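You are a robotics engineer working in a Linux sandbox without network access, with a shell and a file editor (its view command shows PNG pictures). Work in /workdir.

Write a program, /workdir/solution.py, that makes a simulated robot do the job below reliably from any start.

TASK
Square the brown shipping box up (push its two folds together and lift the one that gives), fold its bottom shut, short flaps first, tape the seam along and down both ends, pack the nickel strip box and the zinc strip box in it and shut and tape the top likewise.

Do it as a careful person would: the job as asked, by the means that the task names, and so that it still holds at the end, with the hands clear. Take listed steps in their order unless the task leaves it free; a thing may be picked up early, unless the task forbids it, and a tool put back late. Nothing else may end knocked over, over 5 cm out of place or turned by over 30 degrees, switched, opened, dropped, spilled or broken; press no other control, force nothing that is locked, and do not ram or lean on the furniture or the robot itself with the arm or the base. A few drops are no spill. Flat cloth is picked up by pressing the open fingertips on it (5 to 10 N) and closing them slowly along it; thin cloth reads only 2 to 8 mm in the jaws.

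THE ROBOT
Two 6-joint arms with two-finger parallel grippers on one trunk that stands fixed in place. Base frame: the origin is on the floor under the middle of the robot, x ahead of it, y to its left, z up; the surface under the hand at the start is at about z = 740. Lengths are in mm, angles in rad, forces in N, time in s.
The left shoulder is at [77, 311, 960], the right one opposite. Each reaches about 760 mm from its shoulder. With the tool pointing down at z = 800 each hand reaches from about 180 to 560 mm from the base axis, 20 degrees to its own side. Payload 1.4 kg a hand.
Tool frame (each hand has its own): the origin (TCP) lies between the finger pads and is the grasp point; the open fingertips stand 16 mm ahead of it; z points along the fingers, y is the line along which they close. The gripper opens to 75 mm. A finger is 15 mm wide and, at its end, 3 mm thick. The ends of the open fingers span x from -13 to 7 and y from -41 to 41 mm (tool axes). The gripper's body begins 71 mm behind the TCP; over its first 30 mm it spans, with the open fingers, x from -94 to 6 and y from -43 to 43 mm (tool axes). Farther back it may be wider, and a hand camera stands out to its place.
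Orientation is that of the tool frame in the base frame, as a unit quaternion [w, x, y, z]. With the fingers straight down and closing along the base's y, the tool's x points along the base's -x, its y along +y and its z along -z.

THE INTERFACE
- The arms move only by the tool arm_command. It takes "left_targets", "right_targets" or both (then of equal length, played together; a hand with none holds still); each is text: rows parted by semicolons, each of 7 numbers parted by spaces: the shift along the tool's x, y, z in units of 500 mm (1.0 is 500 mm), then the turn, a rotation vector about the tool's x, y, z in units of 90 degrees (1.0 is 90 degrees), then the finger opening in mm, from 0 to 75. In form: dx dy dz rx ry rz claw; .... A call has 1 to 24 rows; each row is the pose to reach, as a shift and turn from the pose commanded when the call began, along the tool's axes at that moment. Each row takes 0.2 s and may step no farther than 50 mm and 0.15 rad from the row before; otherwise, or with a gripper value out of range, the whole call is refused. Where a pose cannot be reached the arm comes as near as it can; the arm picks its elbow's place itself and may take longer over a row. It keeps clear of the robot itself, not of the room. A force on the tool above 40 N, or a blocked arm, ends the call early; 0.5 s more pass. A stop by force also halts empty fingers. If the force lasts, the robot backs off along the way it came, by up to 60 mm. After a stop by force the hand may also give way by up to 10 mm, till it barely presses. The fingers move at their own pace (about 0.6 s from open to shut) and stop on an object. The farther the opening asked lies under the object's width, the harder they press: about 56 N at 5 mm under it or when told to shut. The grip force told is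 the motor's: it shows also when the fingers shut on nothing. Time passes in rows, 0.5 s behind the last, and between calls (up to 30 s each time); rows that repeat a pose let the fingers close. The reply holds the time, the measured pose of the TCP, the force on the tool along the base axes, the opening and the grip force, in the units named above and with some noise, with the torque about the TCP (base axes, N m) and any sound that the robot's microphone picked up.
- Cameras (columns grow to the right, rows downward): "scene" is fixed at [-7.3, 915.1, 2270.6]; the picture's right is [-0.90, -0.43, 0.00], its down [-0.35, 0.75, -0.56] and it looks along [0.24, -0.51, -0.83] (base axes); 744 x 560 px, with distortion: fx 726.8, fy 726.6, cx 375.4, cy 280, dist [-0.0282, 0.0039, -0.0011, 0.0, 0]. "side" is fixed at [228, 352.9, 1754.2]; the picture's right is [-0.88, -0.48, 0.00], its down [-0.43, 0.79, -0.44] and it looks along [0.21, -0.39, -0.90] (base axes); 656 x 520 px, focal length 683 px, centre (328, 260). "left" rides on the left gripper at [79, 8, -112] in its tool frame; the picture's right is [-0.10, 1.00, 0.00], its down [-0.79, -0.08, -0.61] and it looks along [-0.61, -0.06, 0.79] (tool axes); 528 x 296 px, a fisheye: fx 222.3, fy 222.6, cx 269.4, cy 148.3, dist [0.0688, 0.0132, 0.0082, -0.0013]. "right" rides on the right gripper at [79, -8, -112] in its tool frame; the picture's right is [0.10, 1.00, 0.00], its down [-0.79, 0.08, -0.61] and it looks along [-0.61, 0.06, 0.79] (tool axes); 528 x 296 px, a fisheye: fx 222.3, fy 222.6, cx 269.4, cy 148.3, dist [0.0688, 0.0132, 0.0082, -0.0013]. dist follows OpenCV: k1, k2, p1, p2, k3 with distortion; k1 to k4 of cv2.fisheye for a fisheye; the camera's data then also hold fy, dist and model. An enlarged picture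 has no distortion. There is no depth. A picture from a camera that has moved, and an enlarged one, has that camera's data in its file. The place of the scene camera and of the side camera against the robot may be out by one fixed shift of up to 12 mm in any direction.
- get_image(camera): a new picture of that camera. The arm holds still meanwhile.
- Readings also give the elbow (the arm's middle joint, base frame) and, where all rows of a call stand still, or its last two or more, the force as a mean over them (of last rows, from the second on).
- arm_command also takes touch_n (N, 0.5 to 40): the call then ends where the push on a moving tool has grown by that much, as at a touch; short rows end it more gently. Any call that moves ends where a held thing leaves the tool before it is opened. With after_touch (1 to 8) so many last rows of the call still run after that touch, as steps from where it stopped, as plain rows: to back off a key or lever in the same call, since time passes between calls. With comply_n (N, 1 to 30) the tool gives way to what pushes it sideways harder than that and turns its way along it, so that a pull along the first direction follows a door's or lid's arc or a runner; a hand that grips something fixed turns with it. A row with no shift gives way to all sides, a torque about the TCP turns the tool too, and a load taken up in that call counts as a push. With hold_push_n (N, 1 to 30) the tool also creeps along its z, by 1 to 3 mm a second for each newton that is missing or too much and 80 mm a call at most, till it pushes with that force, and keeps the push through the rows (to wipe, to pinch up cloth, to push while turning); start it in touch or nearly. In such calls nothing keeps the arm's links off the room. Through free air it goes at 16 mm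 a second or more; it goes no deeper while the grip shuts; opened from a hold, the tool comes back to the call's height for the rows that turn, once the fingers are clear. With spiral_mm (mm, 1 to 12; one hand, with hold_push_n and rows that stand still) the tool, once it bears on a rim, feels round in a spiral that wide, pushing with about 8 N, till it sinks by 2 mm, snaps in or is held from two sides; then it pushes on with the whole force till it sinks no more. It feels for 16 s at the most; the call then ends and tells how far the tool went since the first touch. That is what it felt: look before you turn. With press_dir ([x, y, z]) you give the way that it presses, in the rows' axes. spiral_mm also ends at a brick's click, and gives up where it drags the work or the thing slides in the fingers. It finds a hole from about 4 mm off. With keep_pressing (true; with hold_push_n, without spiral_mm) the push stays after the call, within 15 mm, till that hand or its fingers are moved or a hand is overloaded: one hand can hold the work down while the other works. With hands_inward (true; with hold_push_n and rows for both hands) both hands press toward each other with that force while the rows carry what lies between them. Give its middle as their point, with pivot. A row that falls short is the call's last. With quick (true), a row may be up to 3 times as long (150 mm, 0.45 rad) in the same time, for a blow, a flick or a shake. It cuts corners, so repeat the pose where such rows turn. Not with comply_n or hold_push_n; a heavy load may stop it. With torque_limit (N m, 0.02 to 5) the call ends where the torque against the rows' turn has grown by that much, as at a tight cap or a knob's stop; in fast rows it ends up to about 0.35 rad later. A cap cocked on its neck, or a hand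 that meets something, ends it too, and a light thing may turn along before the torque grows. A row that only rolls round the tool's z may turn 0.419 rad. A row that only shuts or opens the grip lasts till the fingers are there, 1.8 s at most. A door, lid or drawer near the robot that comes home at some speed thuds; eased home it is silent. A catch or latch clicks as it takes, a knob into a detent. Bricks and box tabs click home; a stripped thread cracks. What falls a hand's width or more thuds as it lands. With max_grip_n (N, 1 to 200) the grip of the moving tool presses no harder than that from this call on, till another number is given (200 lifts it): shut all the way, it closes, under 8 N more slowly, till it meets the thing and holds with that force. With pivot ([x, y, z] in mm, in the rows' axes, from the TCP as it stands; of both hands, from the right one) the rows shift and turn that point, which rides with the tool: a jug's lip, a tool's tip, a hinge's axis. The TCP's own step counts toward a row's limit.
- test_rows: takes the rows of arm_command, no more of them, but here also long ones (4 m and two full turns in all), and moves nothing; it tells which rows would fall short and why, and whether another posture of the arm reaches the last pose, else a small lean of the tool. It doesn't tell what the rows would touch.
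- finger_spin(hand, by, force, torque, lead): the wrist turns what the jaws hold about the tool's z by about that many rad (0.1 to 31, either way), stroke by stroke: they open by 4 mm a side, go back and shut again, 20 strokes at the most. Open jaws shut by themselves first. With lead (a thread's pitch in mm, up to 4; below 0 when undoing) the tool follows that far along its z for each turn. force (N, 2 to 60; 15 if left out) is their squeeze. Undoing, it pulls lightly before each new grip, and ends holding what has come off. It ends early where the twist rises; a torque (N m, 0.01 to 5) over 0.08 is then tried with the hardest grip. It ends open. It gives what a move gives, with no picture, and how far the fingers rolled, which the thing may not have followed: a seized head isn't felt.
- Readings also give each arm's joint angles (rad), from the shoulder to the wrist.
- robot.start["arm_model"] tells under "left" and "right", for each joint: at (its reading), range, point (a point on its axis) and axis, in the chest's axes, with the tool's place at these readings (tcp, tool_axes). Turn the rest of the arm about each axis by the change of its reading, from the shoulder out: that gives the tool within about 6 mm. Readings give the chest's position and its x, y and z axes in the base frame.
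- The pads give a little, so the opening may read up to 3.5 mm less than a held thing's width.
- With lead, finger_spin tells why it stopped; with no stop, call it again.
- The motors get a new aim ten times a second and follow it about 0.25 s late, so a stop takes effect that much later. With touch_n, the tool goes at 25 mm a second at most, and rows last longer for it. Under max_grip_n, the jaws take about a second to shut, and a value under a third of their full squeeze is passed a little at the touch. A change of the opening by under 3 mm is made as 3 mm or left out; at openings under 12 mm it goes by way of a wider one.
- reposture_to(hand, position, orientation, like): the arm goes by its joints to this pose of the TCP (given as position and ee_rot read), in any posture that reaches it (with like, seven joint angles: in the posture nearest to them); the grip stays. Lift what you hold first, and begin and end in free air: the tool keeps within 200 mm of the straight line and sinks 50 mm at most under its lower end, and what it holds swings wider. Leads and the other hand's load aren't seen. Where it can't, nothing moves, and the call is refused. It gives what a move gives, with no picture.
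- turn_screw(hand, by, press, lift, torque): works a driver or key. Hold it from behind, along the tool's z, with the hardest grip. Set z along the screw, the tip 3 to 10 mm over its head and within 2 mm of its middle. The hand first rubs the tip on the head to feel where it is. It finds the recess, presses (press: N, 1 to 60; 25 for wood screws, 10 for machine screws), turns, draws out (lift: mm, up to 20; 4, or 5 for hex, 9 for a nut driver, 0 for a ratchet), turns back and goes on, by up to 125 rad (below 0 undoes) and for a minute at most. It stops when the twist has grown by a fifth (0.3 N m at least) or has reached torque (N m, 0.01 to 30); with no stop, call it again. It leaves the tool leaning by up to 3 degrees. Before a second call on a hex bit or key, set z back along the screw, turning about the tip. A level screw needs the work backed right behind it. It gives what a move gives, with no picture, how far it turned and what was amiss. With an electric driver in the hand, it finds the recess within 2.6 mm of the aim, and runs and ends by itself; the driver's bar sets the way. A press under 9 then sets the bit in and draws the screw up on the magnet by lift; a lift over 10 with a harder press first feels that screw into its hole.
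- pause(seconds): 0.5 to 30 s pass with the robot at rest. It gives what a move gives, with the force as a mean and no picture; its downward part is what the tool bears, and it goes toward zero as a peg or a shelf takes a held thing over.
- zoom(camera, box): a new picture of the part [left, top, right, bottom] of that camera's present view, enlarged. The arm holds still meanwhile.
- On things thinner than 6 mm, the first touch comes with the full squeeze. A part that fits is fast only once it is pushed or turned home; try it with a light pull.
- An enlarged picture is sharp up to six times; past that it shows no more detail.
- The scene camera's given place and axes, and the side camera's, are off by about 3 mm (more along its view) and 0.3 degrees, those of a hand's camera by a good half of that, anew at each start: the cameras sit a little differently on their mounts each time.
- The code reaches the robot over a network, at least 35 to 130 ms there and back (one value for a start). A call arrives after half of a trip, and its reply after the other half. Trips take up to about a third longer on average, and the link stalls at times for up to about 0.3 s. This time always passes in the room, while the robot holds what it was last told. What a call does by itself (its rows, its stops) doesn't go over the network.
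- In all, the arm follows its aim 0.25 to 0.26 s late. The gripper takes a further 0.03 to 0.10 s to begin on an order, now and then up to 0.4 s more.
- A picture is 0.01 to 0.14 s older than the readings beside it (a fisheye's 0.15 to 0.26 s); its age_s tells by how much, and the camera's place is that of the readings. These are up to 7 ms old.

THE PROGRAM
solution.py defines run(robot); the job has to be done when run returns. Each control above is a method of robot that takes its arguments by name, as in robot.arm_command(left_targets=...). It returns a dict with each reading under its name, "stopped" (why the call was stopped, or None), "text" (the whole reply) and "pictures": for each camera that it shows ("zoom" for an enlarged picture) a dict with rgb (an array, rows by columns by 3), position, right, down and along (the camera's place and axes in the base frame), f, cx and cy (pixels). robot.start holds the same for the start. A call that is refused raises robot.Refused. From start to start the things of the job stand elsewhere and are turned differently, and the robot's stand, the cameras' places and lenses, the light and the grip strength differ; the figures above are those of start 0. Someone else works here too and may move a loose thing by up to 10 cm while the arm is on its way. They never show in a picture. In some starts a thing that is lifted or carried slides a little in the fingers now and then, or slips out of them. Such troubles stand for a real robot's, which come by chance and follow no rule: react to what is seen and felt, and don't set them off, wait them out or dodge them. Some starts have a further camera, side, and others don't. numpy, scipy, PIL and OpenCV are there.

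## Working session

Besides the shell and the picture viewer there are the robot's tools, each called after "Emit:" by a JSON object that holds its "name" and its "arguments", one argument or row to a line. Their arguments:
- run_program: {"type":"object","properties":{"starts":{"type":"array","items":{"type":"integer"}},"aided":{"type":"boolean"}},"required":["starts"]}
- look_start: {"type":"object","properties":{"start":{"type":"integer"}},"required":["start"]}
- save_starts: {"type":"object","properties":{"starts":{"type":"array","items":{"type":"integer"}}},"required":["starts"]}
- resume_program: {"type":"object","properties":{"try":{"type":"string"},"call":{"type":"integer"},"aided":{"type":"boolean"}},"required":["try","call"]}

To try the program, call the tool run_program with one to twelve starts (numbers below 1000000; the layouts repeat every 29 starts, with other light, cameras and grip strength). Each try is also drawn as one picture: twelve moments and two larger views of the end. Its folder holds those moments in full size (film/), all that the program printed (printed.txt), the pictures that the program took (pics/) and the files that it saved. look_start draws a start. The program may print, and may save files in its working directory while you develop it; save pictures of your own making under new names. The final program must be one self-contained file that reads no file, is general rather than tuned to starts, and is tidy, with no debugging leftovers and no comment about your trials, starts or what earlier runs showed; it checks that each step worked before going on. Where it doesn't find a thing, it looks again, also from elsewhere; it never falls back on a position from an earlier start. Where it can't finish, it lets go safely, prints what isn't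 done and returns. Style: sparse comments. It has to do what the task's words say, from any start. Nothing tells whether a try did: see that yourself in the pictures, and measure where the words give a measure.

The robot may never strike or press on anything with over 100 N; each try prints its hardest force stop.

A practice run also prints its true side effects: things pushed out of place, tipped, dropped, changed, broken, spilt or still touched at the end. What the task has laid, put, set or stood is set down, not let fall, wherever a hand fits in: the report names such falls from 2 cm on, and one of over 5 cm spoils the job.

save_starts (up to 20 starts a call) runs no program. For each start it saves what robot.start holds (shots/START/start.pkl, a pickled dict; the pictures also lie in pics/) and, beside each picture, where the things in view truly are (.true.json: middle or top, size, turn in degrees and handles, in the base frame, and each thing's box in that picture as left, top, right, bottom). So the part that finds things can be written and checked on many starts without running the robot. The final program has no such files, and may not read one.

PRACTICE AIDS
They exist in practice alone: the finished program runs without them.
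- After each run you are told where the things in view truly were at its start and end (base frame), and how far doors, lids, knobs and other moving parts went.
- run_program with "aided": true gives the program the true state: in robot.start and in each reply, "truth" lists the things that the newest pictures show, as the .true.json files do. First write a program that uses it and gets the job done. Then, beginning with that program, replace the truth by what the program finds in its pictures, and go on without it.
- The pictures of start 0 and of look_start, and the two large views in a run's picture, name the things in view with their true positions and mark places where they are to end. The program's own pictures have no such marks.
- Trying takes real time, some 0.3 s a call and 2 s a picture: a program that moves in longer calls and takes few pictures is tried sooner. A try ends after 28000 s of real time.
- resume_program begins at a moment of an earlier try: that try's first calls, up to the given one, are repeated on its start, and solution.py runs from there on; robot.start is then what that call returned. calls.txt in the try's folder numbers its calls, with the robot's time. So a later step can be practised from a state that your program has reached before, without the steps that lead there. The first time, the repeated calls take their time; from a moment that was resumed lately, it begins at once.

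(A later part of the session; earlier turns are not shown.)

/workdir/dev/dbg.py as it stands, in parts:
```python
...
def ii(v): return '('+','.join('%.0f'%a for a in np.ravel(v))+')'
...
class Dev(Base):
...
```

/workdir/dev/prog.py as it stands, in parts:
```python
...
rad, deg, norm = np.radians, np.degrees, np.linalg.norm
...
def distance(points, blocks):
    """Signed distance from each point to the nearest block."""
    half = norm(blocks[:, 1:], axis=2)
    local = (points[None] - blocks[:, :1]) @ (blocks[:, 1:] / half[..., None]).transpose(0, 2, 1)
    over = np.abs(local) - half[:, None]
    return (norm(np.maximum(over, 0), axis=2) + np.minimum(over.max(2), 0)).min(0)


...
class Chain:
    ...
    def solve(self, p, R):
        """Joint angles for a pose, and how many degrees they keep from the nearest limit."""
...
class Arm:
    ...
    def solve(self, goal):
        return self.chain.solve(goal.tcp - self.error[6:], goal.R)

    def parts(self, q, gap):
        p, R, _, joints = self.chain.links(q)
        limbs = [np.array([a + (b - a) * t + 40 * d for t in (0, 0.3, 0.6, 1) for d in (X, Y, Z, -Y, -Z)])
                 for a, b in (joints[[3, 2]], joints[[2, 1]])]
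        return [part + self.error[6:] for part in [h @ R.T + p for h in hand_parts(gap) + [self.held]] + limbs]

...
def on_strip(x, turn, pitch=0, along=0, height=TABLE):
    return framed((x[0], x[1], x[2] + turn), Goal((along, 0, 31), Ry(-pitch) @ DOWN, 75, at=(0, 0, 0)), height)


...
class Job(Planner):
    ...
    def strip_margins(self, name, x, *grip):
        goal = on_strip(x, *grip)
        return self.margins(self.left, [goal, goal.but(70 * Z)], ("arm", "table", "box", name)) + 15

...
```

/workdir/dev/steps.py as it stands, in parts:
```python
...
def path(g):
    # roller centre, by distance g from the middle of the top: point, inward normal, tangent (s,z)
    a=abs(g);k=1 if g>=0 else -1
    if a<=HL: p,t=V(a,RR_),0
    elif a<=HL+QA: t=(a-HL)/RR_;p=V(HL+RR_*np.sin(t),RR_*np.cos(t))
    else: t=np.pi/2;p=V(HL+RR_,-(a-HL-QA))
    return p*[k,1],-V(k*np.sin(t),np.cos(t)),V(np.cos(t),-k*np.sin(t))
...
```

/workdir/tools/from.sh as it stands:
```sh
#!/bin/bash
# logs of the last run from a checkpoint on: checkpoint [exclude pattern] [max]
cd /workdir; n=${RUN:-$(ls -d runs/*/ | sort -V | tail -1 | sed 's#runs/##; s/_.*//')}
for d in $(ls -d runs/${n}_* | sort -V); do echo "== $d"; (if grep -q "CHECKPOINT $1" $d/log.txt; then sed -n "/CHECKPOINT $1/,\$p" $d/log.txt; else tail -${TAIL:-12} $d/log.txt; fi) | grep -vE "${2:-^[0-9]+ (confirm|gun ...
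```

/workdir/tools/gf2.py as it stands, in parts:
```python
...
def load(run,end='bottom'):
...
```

Emit:
{"name": "run_program", "arguments": {
  "starts": [1,3],
  "aided": true
}}

```text
start 1: the program ran to its end; ended at 797 s after 464 calls; force stops 0; side effects: none; picture: runs/077_start1/film.png
truly, at the start (base frame, mm): brown shipping box middle [293.0, -8.0, 742.0], turned -67.0 degrees; nickel strip box middle [236.0, 174.0, 758.0], turned -59.0 degrees; brown shipping box inside top [257.0, -24.0, 813.0], turned -67.0 degrees; zinc strip box middle [372.0, 180.0, 758.0], turned -52.0 degrees; brown shipping box left wall middle [282.0, 19.0, 748.0], turned to 2.0 degrees (shut 90.0, open 0.0); brown shipping box left bottom flap middle [210.0, -11.0, 748.0], turned to 0.0 degrees (shut 90.0, open 0.0); brown shipping box front bottom flap middle [219.0, -40.0, 742.0], turned to 0.0 degrees (shut 90.0, open 0.0); brown shipping box back wall middle [349.0, -137.0, 751.0], turned to 178.0 degrees (shut 90.0, open 0.0); brown shipping box back bottom flap middle [274.0, -169.0, 751.0], turned to 0.0 degrees (shut 90.0, open 0.0); brown shipping box left top flap middle [353.0, 50.0, 748.0], turned to 0.0 degrees (shut 90.0, open 0.0); brown shipping box front top flap middle [368.0, 24.0, 742.0], turned to 0.0 degrees (shut 90.0, open 0.0); brown shipping box right wall middle [361.0, -165.0, 744.0], turned to 2.0 degrees (shut 90.0, open 0.0); brown shipping box right bottom flap middle [289.0, -195.0, 744.0], turned to -0.0 degrees (shut 90.0, open 0.0); brown shipping box back top flap middle [423.0, -105.0, 751.0], turned to 0.0 degrees (shut 90.0, open 0.0); brown shipping box right top flap middle [432.0, -134.0, 744.0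], turned to -0.0 degrees (shut 90.0, open 0.0); red tape gun middle [375.0, -344.0, 769.0], turned 6.0 degrees
truly, at the end (base frame, mm): brown shipping box middle [366.0, 12.0, 787.0], turned -2.0 degrees; nickel strip box middle [228.0, 151.0, 758.0], turned -86.0 degrees; zinc strip box middle [530.0, 225.0, 758.0], turned 90.0 degrees; brown shipping box front top flap middle [366.0, 12.0, 869.0], turned to 0.9 degrees (shut 90.0, open 0.0); brown shipping box left wall middle [263.0, -56.0, 788.0], turned to 89.2 degrees (shut 90.0, open 0.0); brown shipping box left top flap middle [263.0, -56.0, 865.0], turned to 0.0 degrees (shut 90.0, open 0.0); brown shipping box left bottom flap middle [299.0, -57.0, 746.0], turned to 89.9 degrees (shut 90.0, open 0.0); brown shipping box front bottom flap middle [365.0, -23.0, 742.0], turned to 90.2 degrees (shut 90.0, open 0.0); brown shipping box back top flap middle [363.0, -131.0, 869.0], turned to -0.2 degrees (shut 90.0, open 0.0); brown shipping box back bottom flap middle [364.0, -96.0, 742.0], turned to 89.8 degrees (shut 90.0, open 0.0); brown shipping box back wall middle [363.0, -131.0, 788.0], turned to 90.8 degrees (shut 90.0, open 0.0); red tape gun middle [460.0, -383.0, 769.0], turned 7.0 degrees; brown shipping box right wall middle [467.0, -63.0, 788.0], turned to 89.2 degrees (shut 90.0, open 0.0); brown shipping box right top flap middle [467.0, -62.0, 865.0], turned to 0.0 degrees (shut 90.0, open 0.0)
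truly, parts that move: brown shipping box left wall turns from 90 (shut) to 0 (open) degrees: 2 at the start, 2 to 135 on the way, 89.2 at the end; brown shipping box left bottom flap turns from 90 (shut) to 0 (open) degrees: 0 at the start, 0 to 141.6 on the way, 89.9 at the end; brown shipping box front bottom flap turns from 90 (shut) to 0 (open) degrees: 0 at the start, -0.8 to 90.3 on the way, 90.2 at the end; brown shipping box back wall turns from 90 (shut) to 0 (open) degrees: 178 at the start, 45 to 178 on the way, 90.8 at the end; brown shipping box back bottom flap turns from 90 (shut) to 0 (open) degrees: 0 at the start, -2.6 to 90.4 on the way, 89.8 at the end; brown shipping box left top flap turns from 90 (shut) to 0 (open) degrees: 0 at the start, 0 to 0 on the way, 0 at the end; brown shipping box front top flap turns from 90 (shut) to 0 (open) degrees: 0 at the start, 0 to 5.3 on the way, 0.9 at the end; brown shipping box right wall turns from 90 (shut) to 0 (open) degrees: 2 at the start, 2 to 135 on the way, 89.2 at the end

start 3: the program ran to its end; ended at 546 s after 266 calls; force stops 0; side effects: ct gun is still touched; picture: runs/077_start3/film.png
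truly, at the start (base frame, mm): brown shipping box middle [379.0, -132.0, 742.0], turned -3.0 degrees; nickel strip box middle [305.0, 58.0, 758.0], turned -115.0 degrees; brown shipping box inside top [377.0, -171.0, 813.0], turned -3.0 degrees; zinc strip box middle [501.0, 96.0, 758.0], turned 38.0 degrees; brown shipping box left bottom flap middle [345.0, -207.0, 748.0], turned to 0.0 degrees (shut 90.0, open 0.0); brown shipping box left wall middle [349.0, -130.0, 748.0], turned to 2.0 degrees (shut 90.0, open 0.0); brown shipping box front bottom flap middle [375.0, -213.0, 742.0], turned to 0.0 degrees (shut 90.0, open 0.0); brown shipping box left top flap middle [353.0, -53.0, 748.0], turned to 0.0 degrees (shut 90.0, open 0.0); brown shipping box front top flap middle [383.0, -50.0, 742.0], turned to 0.0 degrees (shut 90.0, open 0.0); brown shipping box back wall middle [518.0, -139.0, 751.0], turned to 178.0 degrees (shut 90.0, open 0.0); brown shipping box back bottom flap middle [514.0, -220.0, 751.0], turned to 0.0 degrees (shut 90.0, open 0.0); brown shipping box back top flap middle [523.0, -57.0, 751.0], turned to 0.0 degrees (shut 90.0, open 0.0); brown shipping box right top flap middle [552.0, -63.0, 744.0], turned to -0.0 degrees (shut 90.0, open 0.0); box leaflet middle [733.0, -82.0, 873.0], turned -90.0 degrees; red tape gun middle [496.0, -489.0, 769.0], turned -3.0 degrees
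truly, at the end (base frame, mm): brown shipping box middle [400.0, -98.0, 856.0], turned 176.0 degrees; nickel strip box middle [308.0, 139.0, 758.0], turned 180.0 degrees; brown shipping box inside top [395.0, -170.0, 896.0], turned 176.0 degrees; zinc strip box middle [504.0, 160.0, 758.0], turned 0.0 degrees; brown shipping box front bottom flap middle [398.0, -134.0, 902.0], turned to 89.9 degrees (shut 90.0, open 0.0); red tape gun middle [189.0, -156.0, 1114.0], turned -5.0 degrees; brown shipping box right bottom flap middle [328.0, -166.0, 898.0], turned to 89.9 degrees (shut 90.0, open 0.0); brown shipping box left bottom flap middle [460.0, -174.0, 898.0], turned to 89.9 degrees (shut 90.0, open 0.0); brown shipping box back bottom flap middle [391.0, -206.0, 902.0], turned to 90.3 degrees (shut 90.0, open 0.0); brown shipping box right wall middle [293.0, -163.0, 856.0], turned to 89.0 degrees (shut 90.0, open 0.0); brown shipping box left wall middle [496.0, -177.0, 856.0], turned to 89.0 degrees (shut 90.0, open 0.0); brown shipping box back wall middle [388.0, -242.0, 856.0], turned to 91.0 degrees (shut 90.0, open 0.0); brown shipping box front top flap middle [400.0, -99.0, 775.0], turned to 0.8 degrees (shut 90.0, open 0.0); brown shipping box right top flap middle [293.0, -163.0, 779.0], turned to 0.0 degrees (shut 90.0, open 0.0); brown shipping box left top flap middle [496.0, -177.0, 779.0], turned to 0.0 degrees (shut 90.0, open 0.0); brown shipping box back top flap middle [388.0, -241.0, 775.0], turned to 0.3 degrees (shut 90.0, open 0.0)
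truly, parts that move: brown shipping box left bottom flap turns from 90 (shut) to 0 (open) degrees: 0 at the start, 0 to 141.9 on the way, 89.9 at the end; brown shipping box left wall turns from 90 (shut) to 0 (open) degrees: 2 at the start, 2 to 135 on the way, 89 at the end; brown shipping box front bottom flap turns from 90 (shut) to 0 (open) degrees: 0 at the start, -0.7 to 90.3 on the way, 89.9 at the end; brown shipping box left top flap turns from 90 (shut) to 0 (open) degrees: 0 at the start, 0 to 0 on the way, 0 at the end; brown shipping box front top flap turns from 90 (shut) to 0 (open) degrees: 0 at the start, 0 to 2.7 on the way, 0.8 at the end; brown shipping box back wall turns from 90 (shut) to 0 (open) degrees: 178 at the start, 45 to 178 on the way, 91 at the end; brown shipping box back bottom flap turns from 90 (shut) to 0 (open) degrees: 0 at the start, -1.9 to 90.4 on the way, 90.3 at the end; brown shipping box back top flap turns from 90 (shut) to 0 (open) degrees: 0 at the start, -1.6 to 1.4 on the way, 0.3 at the end
```

```bash
cd /workdir; grep seated runs/077*/log.txt | cut -c1-100; W=150 tools/from.sh "gun bottom" "^[0-9]+ (confirm|gun|zinc|nickel|swing) |mount" 48
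```

```text
runs/077_start1/log.txt:221 seated [0.96 (1.6,2.9,-9.5,0.2,-7.4,-1.8)]
runs/077_start1/log.txt:237 seated [0.89 (2.6,2.4,-3.8,-0.5,1.6,-0.1)]
runs/077_start3/log.txt:214 seated [0.94 (-1.3,-2.2,-0.7,-0.1,0.3,0.3)]
== runs/077_start1
CHECKPOINT gun bottom 238
247 roller (119,0.3,-55.5) 1.13 true(114,-1,-57) err(5,1,1) raw(5,1,1) box(0,4,0) seen 0.6 (1.4,-6.9,3.6,0.3)
255 -177/3:1 -176/2:1.3 -175/3:1.6 -171/3:1.6 -163/4:0.8 -160/2:0.8 o2 true(117,1,-38) err(-3,1,1) raw(-3,1,1) box(0,3,0) seen 0.8 (1.9,-3.8,1.4,0.3)
263 -159/3:1.2 -158/2:1.4 -157/2:1.8 -154/2:1.8 -150/3:1.9 -148/0:2 o2 true(116,-2,-26) err(-2,2,1) raw(-2,2,1) box(0,3,0) seen 0.6 (0.5,-6,3.2,0.3)
273 -138/4:0.8 -137/-2:1.2 -130/4:0.6 -129/-4:0.8 -118/9:0.5 -113/-7:0.5 o2 true(106,-2,15) err(3,-5,-7) raw(3,-5,-7) box(0,3,0) seen 0.6 (0.1,-6.6,3.
282 -112/-1:0.3 -104/-4:0.5 -76/2:0.5 -69/-5:0.5 -68/-5:0.5 -59/-2:0.5 o5 true(56,0,13) err(2,-2,-5) raw(2,-2,-5) box(0,3,0) seen 0.7 (3,-6.8,3.5,0.1)
290 -60/-3:0.1 -58/-2:0.2 -59/-4:0.6 -56/-1:0.6 -55/-3:1 -47/1:0.2 o6 true(45,3,13) err(1,-3,-4) raw(1,-3,-4) box(0,2,0) seen 0.7 (1.3,-6.4,3.4,0.3)
298 -46/-1:0.5 -42/0:0.4 -41/0:0.8 -39/-1:0.9 -33/1:0.6 -31/9:0.7 o6 true(27,4,13) err(3,5,-5) raw(3,-4,-5) box(0,2,0) seen 0.7 (3.2,-6.8,3.5,0.1)
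306 -25/3:0.4 -14/2:0.5 -10/-1:0.5 -5/-1:0.5 -2/-2:0.3 1/-3:0.2 o8 true(-3,-10,13) err(2,7,-7) raw(1,-3,-6) box(0,2,0) seen 0.7 (3.5,-7,3.7,0.1)
314 2/-4:0 4/-3:0.2 5/-3:0.5 7/-2:0.8 9/-1:0.9 14/1:0.8 o7 true(-17,-3,14) err(3,4,-7) raw(2,-5,-6) box(0,2,0) seen 0.7 (2.1,-7.1,3.6,0.6)
322 19/1:0.6 23/1:0.5 28/1:0.4 34/0:0 39/0:0.3 43/0:0.4 o9 true(-46,-5,14) err(1,4,-9) raw(1,-5,-8) box(1,1,0) seen 0.6 (3.5,-7.6,3.4,0.3)
330 46/0:0.2 49/-1:0.1 51/0:0.1 53/-2:0.2 60/0:0.3 61/-2:0 o9 true(-66,-8,14) err(4,5,-9) raw(3,-4,-8) box(0,1,0) seen 0.7 (1.9,-7.1,3.7,0.3)
338 67/0:0.4 68/-2:0.1 73/0:0.3 74/-3:0 80/2:0.5 77/-3:0.1 o11 true(-82,-8,13) err(4,5,-10) raw(3,-5,-9) box(1,1,0) seen 0.7 (0.8,-6.9,3.8,0.3)
348 86/7:0.5 83/-2:0.1 98/10:0.5 95/-4:0.1 132/-4:0.5 134/-4:0.3 o5 true(-116,-3,-12) err(8,-1,-10) raw(7,-10,-9) box(1,1,0) seen 0.6 (2.5,-6.1,3.6,0.
356 139/0:0.5 139/5:0.1 137/3:0.3 144/-2:0.3 151/-1:0.5 158/0:0.5 o10 true(-116,-3,-33) err(11,3,-13) raw(6,-7,-9) box(1,1,0) seen 0.7 (8.6,-6.5,3.6,0
362 cut 40 (-114.6,0.7,-47.5) pripriprip
363 cut 44 (-116.1,-1.4,-49.9) pripriprip
364 ** snap 
364 cut 48 (-116.4,0.7,-49.7) ripripsnap
CHECKPOINT tape bottom 367
371 down (5.7,-3.3,4) (1.5,0.1,0)
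CHECKPOINT lay bottom 374
381 box (383.7,-123,7.2) 0.81 345 (1.1,0.9,1.1)
     T front(375,-48,856) yaw -173 tilt 90 shear 89 B 90/90/90/90 T 0/0/2/0
390 pinch 69.1 (383.6,-121.7,7.2)
CHECKPOINT over 418
425 box (366.2,-61.7,-1.7,90.4,0.7,-2.7,1.2,2.1) 0.88 255 (1.1,1,0.8)
     T front(366,12,787) yaw -2 tilt 90 shear 89 B 90/90/90/90 T 0/0/1/0
431 ** 'left hand out of reach, approached as far as the arm can' row 2 (row 2: the arm would meet the robot's body; short by 9 mm and 0 rad)
432 retry the left hand does not hold what it should
441 box (366.5,-60.5,-1.6,90.4,0,-3.2,0.7,2.3) 0.88 261 (0.7,0.9,0.8)
     T front(366,12,787) yaw -2 tilt 90 shear 89 B 90/90/90/90 T 0/0/1/0
447 ** 'left hand out of reach, approached as far as the arm can' row 3 (row 3: the arm would meet the robot's body; short by 12 mm and 0 rad)
448 retry the left hand does not hold what it should
457 box (366.5,-61,-1.6,90.4,0.1,-3.1,0.6,2.6) 0.88 263 (0.9,1.1,0.9)
     T front(366,12,787) yaw -2 tilt 90 shear 89 B 90/90/90/90 T 0/0/1/0
463 ** 'left hand out of reach, approached as far as the arm can' row 3 (row 3: the arm would meet the robot's body; short by 11 mm and 0 rad)
TROUBLE nickel the left hand does not hold what it should T front(366,12,787) yaw -2 tilt 90 shear 89 B 90/90/90/90 T 0/0/1/0
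CHECKPOINT fail 464
== runs/077_start3
CHECKPOINT gun bottom 215
224 roller (117.8,0.3,-52.2) -1.81 true(115,2,-54) err(3,-2,1) raw(3,-2,1) box(1,2,-1) seen 0.9 (0.2,0.3,0.3,0.4)
232 -177/0:1 -177/1:1.4 -177/1:1.8 -177/3:2.2 -174/3:2.3 -167/3:1.7 o2 true(115,2,-44) err(-1,1,-1) raw(-1,1,-1) box(1,2,-1) seen 0.9 (0.4,0.6,0.2,0.4
240 -163/4:1.7 -158/2:1.4 -154/2:1.4 -151/1:1.5 -145/-1:1.2 -143/-4:1.3 o5 true(114,-2,-19) err(-5,-1,-2) raw(-2,1,0) box(1,2,-1) seen 0.9 (0.2,0.2,0.
248 -139/-1:1.2 -139/-3:1.6 -134/2:1.3 -132/-2:1.5 -123/3:0.6 -116/0:0.2 o5 true(109,2,7) err(-3,-3,-1) raw(0,0,1) box(1,2,-1) seen 0.9 (0.7,0.6,0.3,0
256 -114/-2:0.4 -114/-3:0.8 -114/-3:1.2 -113/-2:1.5 -113/-3:1.9 -113/-2:2.1 o4 true(107,-2,13) err(-1,0,-3) raw(3,3,-1) box(0,2,-1) seen 0.9 (0.6,0.3,
262 ** snap, rip 
265 ** snap 
TROUBLE tape bottom the tape does not reach down the near end T front(400,-98,856) yaw 176 tilt 90 shear 89 B 90/90/90/90 T 0/0/1/0
CHECKPOINT fail 266
```

```bash
cd /workdir; python3 - <<'E'
import sys;sys.path.insert(0,'/workdir/dev')
from dbg import *
j=Dev.__new__(Dev);j.__dict__=pickle.load(open('/workdir/runs/077_start1/ck_over.pkl','rb'))
x=j.places['nickel'];print(x);a=j.left
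for turn in(0,180):
  for al in(0,-30):
    g=on_strip(x,turn,0,al);q,sl=a.solve(g)
    print(turn,al,ii(deg(q)),ii(j.strip_margins('nickel',x,turn,0,al)),[ii(distance(p,np.array(j.obstacles['shelf'])).min()) for p in a.parts(q,75) if len(p)])
F=sorted(glob.glob('/workdir/runs/077_start1/pics/*.png'),key=lambda f:int(os.path.basename(f).split('_')[0]))
n=[os.path.basename(f) for f in F];k=[i for i,f in enumerate(n) if 'left' in f and int(f[:3])>390][0];print(n[k:k+6])
a=[cv2.imread(f) for f in F[k:k+6]]
c=lambda i,y,x,h,w,s:cv2.resize(i[y:y+h,x:x+w],None,fx=s,fy=s,interpolation=cv2.INTER_CUBIC)
cv2.imwrite('view/a.png',np.hstack([c(a[0],0,170,200,200,2.5),c(a[1],0,170,200,200,2.5),c(a[2],180,330,200,240,2.5)]))
E
```

```text
[235. 145.  90.]
0 0 (31,11,149,19,90,118) (9,9,25,25) ['(111)', '(18)', '(10)', '(45)', '(39)', '(106)', '(28)']
0 -30 (38,14,145,21,90,118) (-4,-4,20,20) ['(105)', '(15)', '(5)', '(29)', '(37)', '(106)', '(28)']
180 0 (48,20,136,24,90,-42) (94,105,27,28) ['(19)', '(113)', '(12)', '(53)', '(40)', '(106)', '(28)']
180 -30 (43,17,141,22,90,-47) (83,95,27,28) ['(19)', '(113)', '(12)', '(53)', '(40)', '(106)', '(28)']
['408_left.png', '411_right.png', '414_scene.png', '417_left.png', '418_right.png', '419_scene.png']
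```

View /workdir/view/a.png

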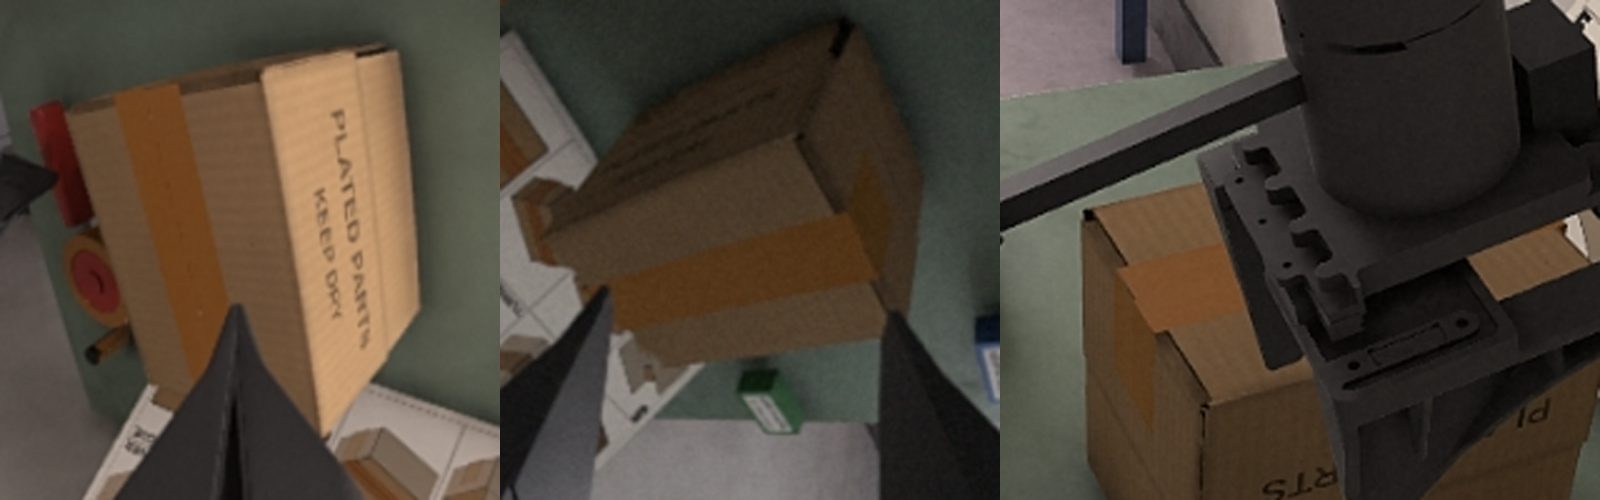

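```bash
cd /workdir; wc -l src/*.py dev/dbg.py; cat src/a_geo.py src/b_arm.py
```

```text
  119 src/a_geo.py
  303 src/b_arm.py
  224 src/c_see.py
   70 src/d_things.py
  165 src/e_look.py
  142 src/f_moves.py
   86 src/g_plan.py
  506 src/h_job.py
  121 dev/dbg.py
 1736 total
"""Squares a flat shipping box, shuts and tapes its bottom, packs it, shuts and tapes its top."""
from functools import partial
from itertools import product

import cv2
import numpy as np
from scipy.optimize import minimize

X, Y, Z = np.eye(3)
DOWN = np.diag([-1.0, 1.0, -1.0])
TABLE = 740.0
rad, deg, norm = np.radians, np.degrees, np.linalg.norm


class Trouble(Exception):
    """A step did not have its effect."""


# ---------------------------------------------------------------- geometry

def vec(*values):
    return np.array(values, float)


def unit(v):
    return v / norm(v)


def cross(a, b):
    return np.array([a[1] * b[2] - a[2] * b[1], a[2] * b[0] - a[0] * b[2], a[0] * b[1] - a[1] * b[0]])


def sin(degrees):
    return np.sin(rad(degrees))


def cos(degrees):
    return np.cos(rad(degrees))


def wrap(degrees, period=360):
    return (degrees + period / 2) % period - period / 2


def heading(v):
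    return deg(np.arctan2(v[1], v[0]))


def rot(w):
    return cv2.Rodrigues(np.asarray(w, float))[0]


def rotvec(R):
    return cv2.Rodrigues(np.ascontiguousarray(R))[0].ravel()


def Rx(degrees):
    return rot(X * rad(degrees))


def Ry(degrees):
    return rot(Y * rad(degrees))


def Rz(degrees):
    return rot(Z * rad(degrees))


def from_quaternion(q):
    return rot(unit(vec(*q[1:]) + 1e-12) * 2 * np.arctan2(norm(q[1:]), q[0]))


def to_quaternion(R):
    w = rotvec(R) + 1e-12
    return np.r_[np.cos(norm(w) / 2), np.sin(norm(w) / 2) * unit(w)]


def aim(z, x_hint):
    z = unit(z)
    x = unit(x_hint - z * (x_hint @ z))
    return np.c_[x, cross(z, x), z]


def turn_about(axis, a, b):
    return np.arctan2(axis @ cross(a, b), a @ b - (a @ axis) * (b @ axis))


def block(centre, half, R=np.eye(3)):
    """A cuboid as four rows: its centre and its three half edges."""
    return np.vstack([centre, (R * half).T])


def placed(blocks, R, p):
    blocks = np.asarray(blocks) @ R.T
    blocks[:, 0] += p
    return blocks


def corners(blocks):
    signs = np.array([(1, *s) for s in product((-1, 0, 1), repeat=3)], float)
    return (signs @ np.asarray(blocks)).reshape(-1, 3)


def distance(points, blocks):
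    """Signed distance from each point to the nearest block."""
    half = norm(blocks[:, 1:], axis=2)
    local = (points[None] - blocks[:, :1]) @ (blocks[:, 1:] / half[..., None]).transpose(0, 2, 1)
    over = np.abs(local) - half[:, None]
    return (norm(np.maximum(over, 0), axis=2) + np.minimum(over.max(2), 0)).min(0)


def hits(origin, rays, blocks):
    inverse = np.linalg.inv(blocks[:, 1:])
    start = (origin - blocks[:, :1]) @ inverse
    step = rays @ inverse + 1e-12
    a, b = (-1 - start) / step, (1 - start) / step
    return (np.maximum(np.minimum(a, b).max(2), 0) < np.maximum(a, b).min(2)).any(0)


# ---------------------------------------------------------------- arms

JOINTS = [0, 1, 3, 4, 5, 6]
STIFFNESS = vec(80, 80, 80, 10, 10, 10)
FRICTION = rad(vec(0.35, 1.2, 1.2, 1.0, 0.9, 0.9))
TIP = vec(0, 0, 15)


class Chain:
    def __init__(self, model, chest):
        self.home = vec(*model["at"])[JOINTS]
        self.low, self.high = np.array(model["range"])[JOINTS].T
        self.axes = np.array([unit(vec(*model["axis"][i])) for i in JOINTS])
        self.points = np.array(model["point"])[JOINTS] + chest
        self.p = vec(*model["tcp"]) + chest
        self.R = aim(vec(*model["tool_axes"][2]), vec(*model["tool_axes"][0]))
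        self.wrist = self.points[5] + self.axes[5] * ((self.points[4] - self.points[5]) @ self.axes[5])

    def links(self, q):
        R, t, axes, points = np.eye(3), np.zeros(3), [], []
        for axis, point, angle in zip(self.axes, self.points, q - self.home):
            axes.append(R @ axis)
            points.append(R @ point + t)
            R = R @ rot(axis * angle)
            t = points[-1] - R @ point
        return R @ self.p + t, R @ self.R, np.array(axes), np.array(points)

    def pose(self, q):
        return self.links(q)[:2]

    def solve(self, p, R):
        """Joint angles for a pose, and how many degrees they keep from the nearest limit."""
        A, P, R = self.axes, self.points, R @ self.R.T
        wrist = p + R @ (self.wrist - self.p) - P[0]
        base = turn_about(A[0], self.wrist - P[0], wrist)
        back = rot(-base * A[0])
        wrist, R = back @ wrist + P[0], back @ R
        side = np.arccos(np.clip(R @ A[5] @ A[1], -1, 1)) - np.arccos(A[5] @ A[1])
        side *= np.sign(A[4] @ cross(A[1], A[5]))
        pitch = turn_about(A[1], rot(side * A[4]) @ A[5], R @ A[5])
        roll = turn_about(A[5], self.R[:, 0], rot(-side * A[4]) @ rot(-pitch * A[1]) @ R @ self.R[:, 0])
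        span = wrist - rot(pitch * A[1]) @ (self.wrist - P[3]) - P[1]
        upper, fore = P[2] - P[1], P[3] - P[2]
        bend = (span @ span - upper @ upper - fore @ fore) / (2 * norm(upper) * norm(fore))
        elbow = np.arccos(np.clip(bend, -1, 0.985)) - turn_about(A[1], upper, fore)
        shoulder = turn_about(A[1], upper + rot(elbow * A[1]) @ fore, span)
        q = self.home + [base, shoulder, elbow, pitch - shoulder - elbow, side, roll]
        q = rad(wrap(deg(q - (self.low + self.high) / 2))) + (self.low + self.high) / 2
        slack = min(deg(np.minimum(q - self.low, self.high - q).min()), (0.96 - bend) * 60)
        return np.clip(q, self.low, self.high), slack


class Goal:
    """Where the tool point `at` is to be, and the force that it is to exert there."""

    def __init__(self, p, R, gap=None, force=(0, 0, 0), at=TIP):
        self.p, self.R, self.gap, self.force, self.at = vec(*p), R, gap, vec(*force), vec(*at)

    @property
    def tcp(self):
        return self.p - self.R @ self.at

    def but(self, shift=0, **changes):
        goal = Goal(**{**vars(self), **changes})
        goal.p = goal.p + shift
        return goal


def hand_parts(gap):
    """Convex pieces of a hand in its tool frame: two fingers, palm, camera and wrist."""
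    finger = ((6, 15, 3), (-8, 15, 3), (6, -10, 11), (-32, -10, 11), (6, -32, 19), (-55, -32, 19), (-95, -52, 20),
              (6, -55, 24), (6, -20, 0), (-45, -20, 0), (6, -55, 0))
    wide = max(43, gap / 2 + 25)
    parts = [[(x, k * (gap / 2 + width), z) for x, z, width in finger] for k in (-1, 1)]
    parts += [list(product((-95, -45, 6), (-wide, 0, wide), (-56, -90))), list(product((35, 65, 100), (-22, 22), (-100, -138)))]
    parts += [[(-44 + 40 * cos(a), 40 * sin(a), z) for a in range(0, 360, 60) for z in (-110, -160, -205)]]
    return [np.array(part, float) for part in parts]


class Arm:
    """One arm. `error` holds its joint offsets and base shift; poses and goals are corrected by it."""

    def __init__(self, name, reply):
        self.name, self.side = name, 1 if name == "left" else -1
        self.chain = Chain(reply["arm_model"][name], vec(*reply["chest position"]))
        self.error = np.zeros(9)
        self.unload()
        self.read(reply)
        self.resync()
        self.sent, self.adrift = self.chain.pose(self.joints), True

    def unload(self):
        self.mass, self.mass_at, self.held = 0.0, np.zeros(3), np.zeros((0, 3))

    def read(self, reply):
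        self.joints = vec(*reply[self.name + "_joint angles"])[JOINTS]
        self.gap = reply[self.name + "_finger_gap"]

    def resync(self):
        gap = self.goal.gap if hasattr(self, "goal") else 75
        self.q, self.lead = self.joints + self.error[:6], np.zeros(6)
        self.goal = Goal(self.point(), self.pose()[1], gap)

    def pose(self, q=None):
        p, R = self.chain.pose(self.joints + self.error[:6] if q is None else q)
        return p + self.error[6:], R

    def point(self, at=TIP):
        p, R = self.pose()
        return p + R @ at

    def lag(self):
        return self.point(self.goal.at) - self.goal.p

    def solve(self, goal):
        return self.chain.solve(goal.tcp - self.error[6:], goal.R)

    def parts(self, q, gap):
        p, R, _, joints = self.chain.links(q)
        limbs = [np.array([a + (b - a) * t + 40 * d for t in (0, 0.3, 0.6, 1) for d in (X, Y, Z, -Y, -Z)])
                 for a, b in (joints[[3, 2]], joints[[2, 1]])]
        return [part + self.error[6:] for part in [h @ R.T + p for h in hand_parts(gap) + [self.held]] + limbs]

    def body(self, q, gap):
        return np.vstack(self.parts(q, gap)[:-1])

    def command(self, goal):
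        """The pose to send so that the soft joints come to rest at the goal."""
        q = self.solve(goal)[0]
        self.lead = np.clip(self.lead + (q - self.q) / 0.004, -1, 1)
        self.q, self.goal = q, goal
        p, R, axes, points = self.chain.links(q)
        torque = np.cross(axes, p + R @ goal.at - points) @ goal.force
        torque += np.cross(axes, p + R @ self.mass_at - points) @ Z * 9.81 * self.mass
        q = q - self.error[:6] + self.lead * FRICTION + torque / 1000 / STIFFNESS
        return self.chain.pose(np.clip(q, self.chain.low + 0.005, self.chain.high - 0.005))

    def push(self):
        """The force at the tool point, from how far it is held off its goal."""
        p, R, axes, points = self.chain.links(self.q)
        J = np.cross(axes, p + R @ self.goal.at - points)
        return self.goal.force - np.linalg.solve(J.T @ (J / STIFFNESS[:, None]) / 1000, self.lag())


def between(p0, R0, p1, R1, t):
    return p0 + (p1 - p0) * t, rot(rotvec(R1 @ R0.T) * t) @ R0


def pieces(*ratios):
    return max(1, int(np.ceil(max(ratios) - 1e-6)))


def worst(margins):
    return -4 * np.log(np.exp(-np.clip(np.hstack(margins), -1000, 45) / 4).sum())


def best_of(options, margins):
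    return max(options, key=lambda option: worst(margins(option)))


def optimum(options, steps, margins):
    """The best that a local search finds from the three best options."""
    def cost(x):
        return -worst(margins(vec(*x)))

    results = [minimize(cost, x, method="Nelder-Mead", options={"maxfev": 120, "initial_simplex": np.vstack([x, x + np.diag(steps)])})
               for x in sorted(options, key=cost)[:3]]
    return min(results, key=lambda result: result.fun).x


class Arms:
    def __init__(self, robot):
        self.robot = robot
        self.left, self.right = Arm("left", robot.start), Arm("right", robot.start)
        self.both = (self.left, self.right)
        self.sounds = ""
        self.obstacles = {"shelf": [block((20, 0, 868), (140, 480, 28)), block((0, 0, 1200), (45, 45, 310))],
                          "table": [block((400, 0, TABLE - 100), (900, 1200, 100))]}

    def call(self, control, **arguments):
        reply = getattr(self.robot, control)(**arguments)
        if "left_position" in reply:
            for arm in self.both:
                arm.read(reply)
        self.sounds += str(reply.get("heard") or "")
        return reply

    def wait(self, seconds):
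        for _ in range(pieces(seconds / 30)):
            self.call("pause", seconds=seconds / pieces(seconds / 30))

    def move(self, paths, step=30, turn=0.1, hold=1):
        """Leads each arm's tool through its goals, in step with the other."""
        paths = {arm: [path] if isinstance(path, Goal) else path for arm, path in paths.items()}
        rows = {arm: [] for arm in paths}
        for i in range(max(map(len, paths.values()))):
            legs = {}
            for arm, path in paths.items():
                b, a = path[min(i, len(path) - 1)], arm.goal
                legs[arm] = a.but(p=a.tcp + a.R @ b.at), b.but(gap=a.gap if b.gap is None else b.gap)
            n = max(pieces(norm(b.p - a.p) / step, norm(rotvec(b.R @ a.R.T)) / turn, norm(b.force - a.force) / 2.5)
                    for a, b in legs.values())
            for t in np.arange(1, n + 1) / n:
                poses = {}
                for arm, (a, b) in legs.items():
                    goal = Goal(*between(a.p, a.R, b.p, b.R, t), b.gap, a.force + (b.force - a.force) * t, b.at)
                    poses[arm] = (*(rows[arm][-1][:2] if rows[arm] else arm.sent), *arm.command(goal))
                m = max(pieces(norm(p1 - p0) / 48, norm(rotvec(R1 @ R0.T)) / 0.145) for p0, R0, p1, R1 in poses.values())
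                for arm in paths:
                    rows[arm] += [(*between(*poses[arm], (j + 1) / m), arm.goal.gap) for j in range(m)]
        self.send({arm: r + r[-1:] * hold for arm, r in rows.items()})

    def send(self, rows):
        count = max(map(len, rows.values()))
        size = pieces(count / pieces(count / 24))
        for i in range(0, count, size):
            targets = {}
            for arm, part in rows.items():
                p0, R0 = arm.sent
                lines = [np.r_[R0.T @ (p - p0) / 500, rotvec(R0.T @ R) / (np.pi / 2), gap] for p, R, gap in part[i:i + size]]
                targets[arm.name + "_targets"] = "; ".join(" ".join("%.5f" % v for v in line) for line in lines)
                arm.sent = part[i:i + size][-1][:2]
            reply = self.call("arm_command", **targets)
            for arm in rows:
                arm.adrift |= any(key.startswith(arm.name) and "reach" in key for key in reply)
                if reply["stopped"]:
                    arm.sent, arm.adrift = arm.chain.pose(arm.joints), True
                    arm.resync()
            if reply["stopped"]:
                raise Trouble("a move was stopped: %s" % reply["stopped"])

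    def firm_up(self, *arms):
        """Adds the level force that the tools lack to stand at their goals."""
        self.move({arm: arm.goal.but(force=np.r_[np.clip(arm.push()[:2], -6, 6), arm.goal.force[2]]) for arm in arms}, hold=2)

    def grip(self, arm, gap):
        self.move({arm: arm.goal.but(gap=gap)}, hold=4)

    def anchor(self, arm):
        """Makes the commanded pose exactly known; for use in free air."""
        p, R = arm.chain.pose(arm.joints)
        try:
            self.call("reposture_to", hand=arm.name, position=p.tolist(), orientation=to_quaternion(R).tolist(),
                      like=np.insert(arm.joints, 2, 0).tolist())
        except self.robot.Refused:
            return
        arm.resync()
        arm.sent, arm.adrift = (p, R), False

    def clearance(self, arm, postures, gap=None, ignore=()):
        gap = max(arm.gap, arm.goal.gap) if gap is None else gap
        points = np.vstack([arm.body(q, gap) for q in postures])
        room = distance(points, np.vstack([b for name, b in self.obstacles.items() if name not in ignore]))
        if "arm" not in ignore:
            other = self.right if arm is self.left else self.left
            room = np.minimum(room, norm(points[:, None] - other.body(other.q, other.gap), axis=2).min(1) - 30)
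        return room.reshape(len(postures), -1).min(1)

    def margins(self, arm, goals, ignore=(), held=None):
        """How far the goals keep from joint limits and from obstacles, both in about millimetres."""
        postures, slacks = zip(*map(arm.solve, goals))
        before, arm.held = arm.held, arm.held if held is None else held
        room = self.clearance(arm, postures, max(goal.gap or 0 for goal in goals), ignore)
        arm.held = before
        return np.r_[2 * np.array(slacks), room]

    def home(self, arm):
        return Goal((290, 330 * arm.side, 1000), Ry(-15) @ DOWN)

    def travel(self, arm, goal, hold=1):
        """Goes to a goal by the joints, over or round what is in the way."""
        def detours(g):
            away = unit(arm.chain.points[0] * (1, 1, 0) - g.p * (1, 1, 0))
            shifts = (70 * Z, -70 * g.R[:, 2], 150 * Z + 30 * away, 60 * Z + 90 * away, 230 * Z + 70 * away)
            return [[]] + [[q] for q, slack in (arm.solve(g.but(s)) for s in shifts) if slack > -12]

        def steps(route):
            return [a + (b - a) * t for a, b in zip(route, route[1:])
                    for n in [pieces(np.abs(b - a).max() / 0.09)] for t in np.arange(1, n + 1) / n]

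        if arm.adrift:
            self.anchor(arm)
        end, home = arm.solve(goal)[0], arm.solve(self.home(arm))[0]
        gap = max(arm.gap, arm.goal.gap if goal.gap is None else goal.gap)
        routes = [[arm.q, *a, *m, *b, end] for m in ([], [home]) for a in detours(arm.goal) for b in detours(goal)]
        routes.sort(key=lambda route: np.abs(np.diff(route, axis=0)).max(1).sum() + 0.05 * len(route))
        near = np.minimum(self.clearance(arm, [arm.q, end], gap), 25) - 2
        best, best_room = None, -np.inf
        for path in map(steps, routes):
            rise = 3 * np.arange(len(path))
            room = (self.clearance(arm, path, gap) - np.minimum(22, np.minimum(near[0] + rise, near[1] + rise[::-1]))).min()
            if room > best_room:
                best, best_room = path, room
            if room >= 0:
                break
        way = [Goal(*arm.pose(q), goal.gap, at=(0, 0, 0)) for q in best[:-1]]
        self.move({arm: way + [goal]}, step=48, turn=0.145, hold=hold)

    def park(self, *arms):
        for arm in arms or self.both:
            self.travel(arm, self.home(arm))
```

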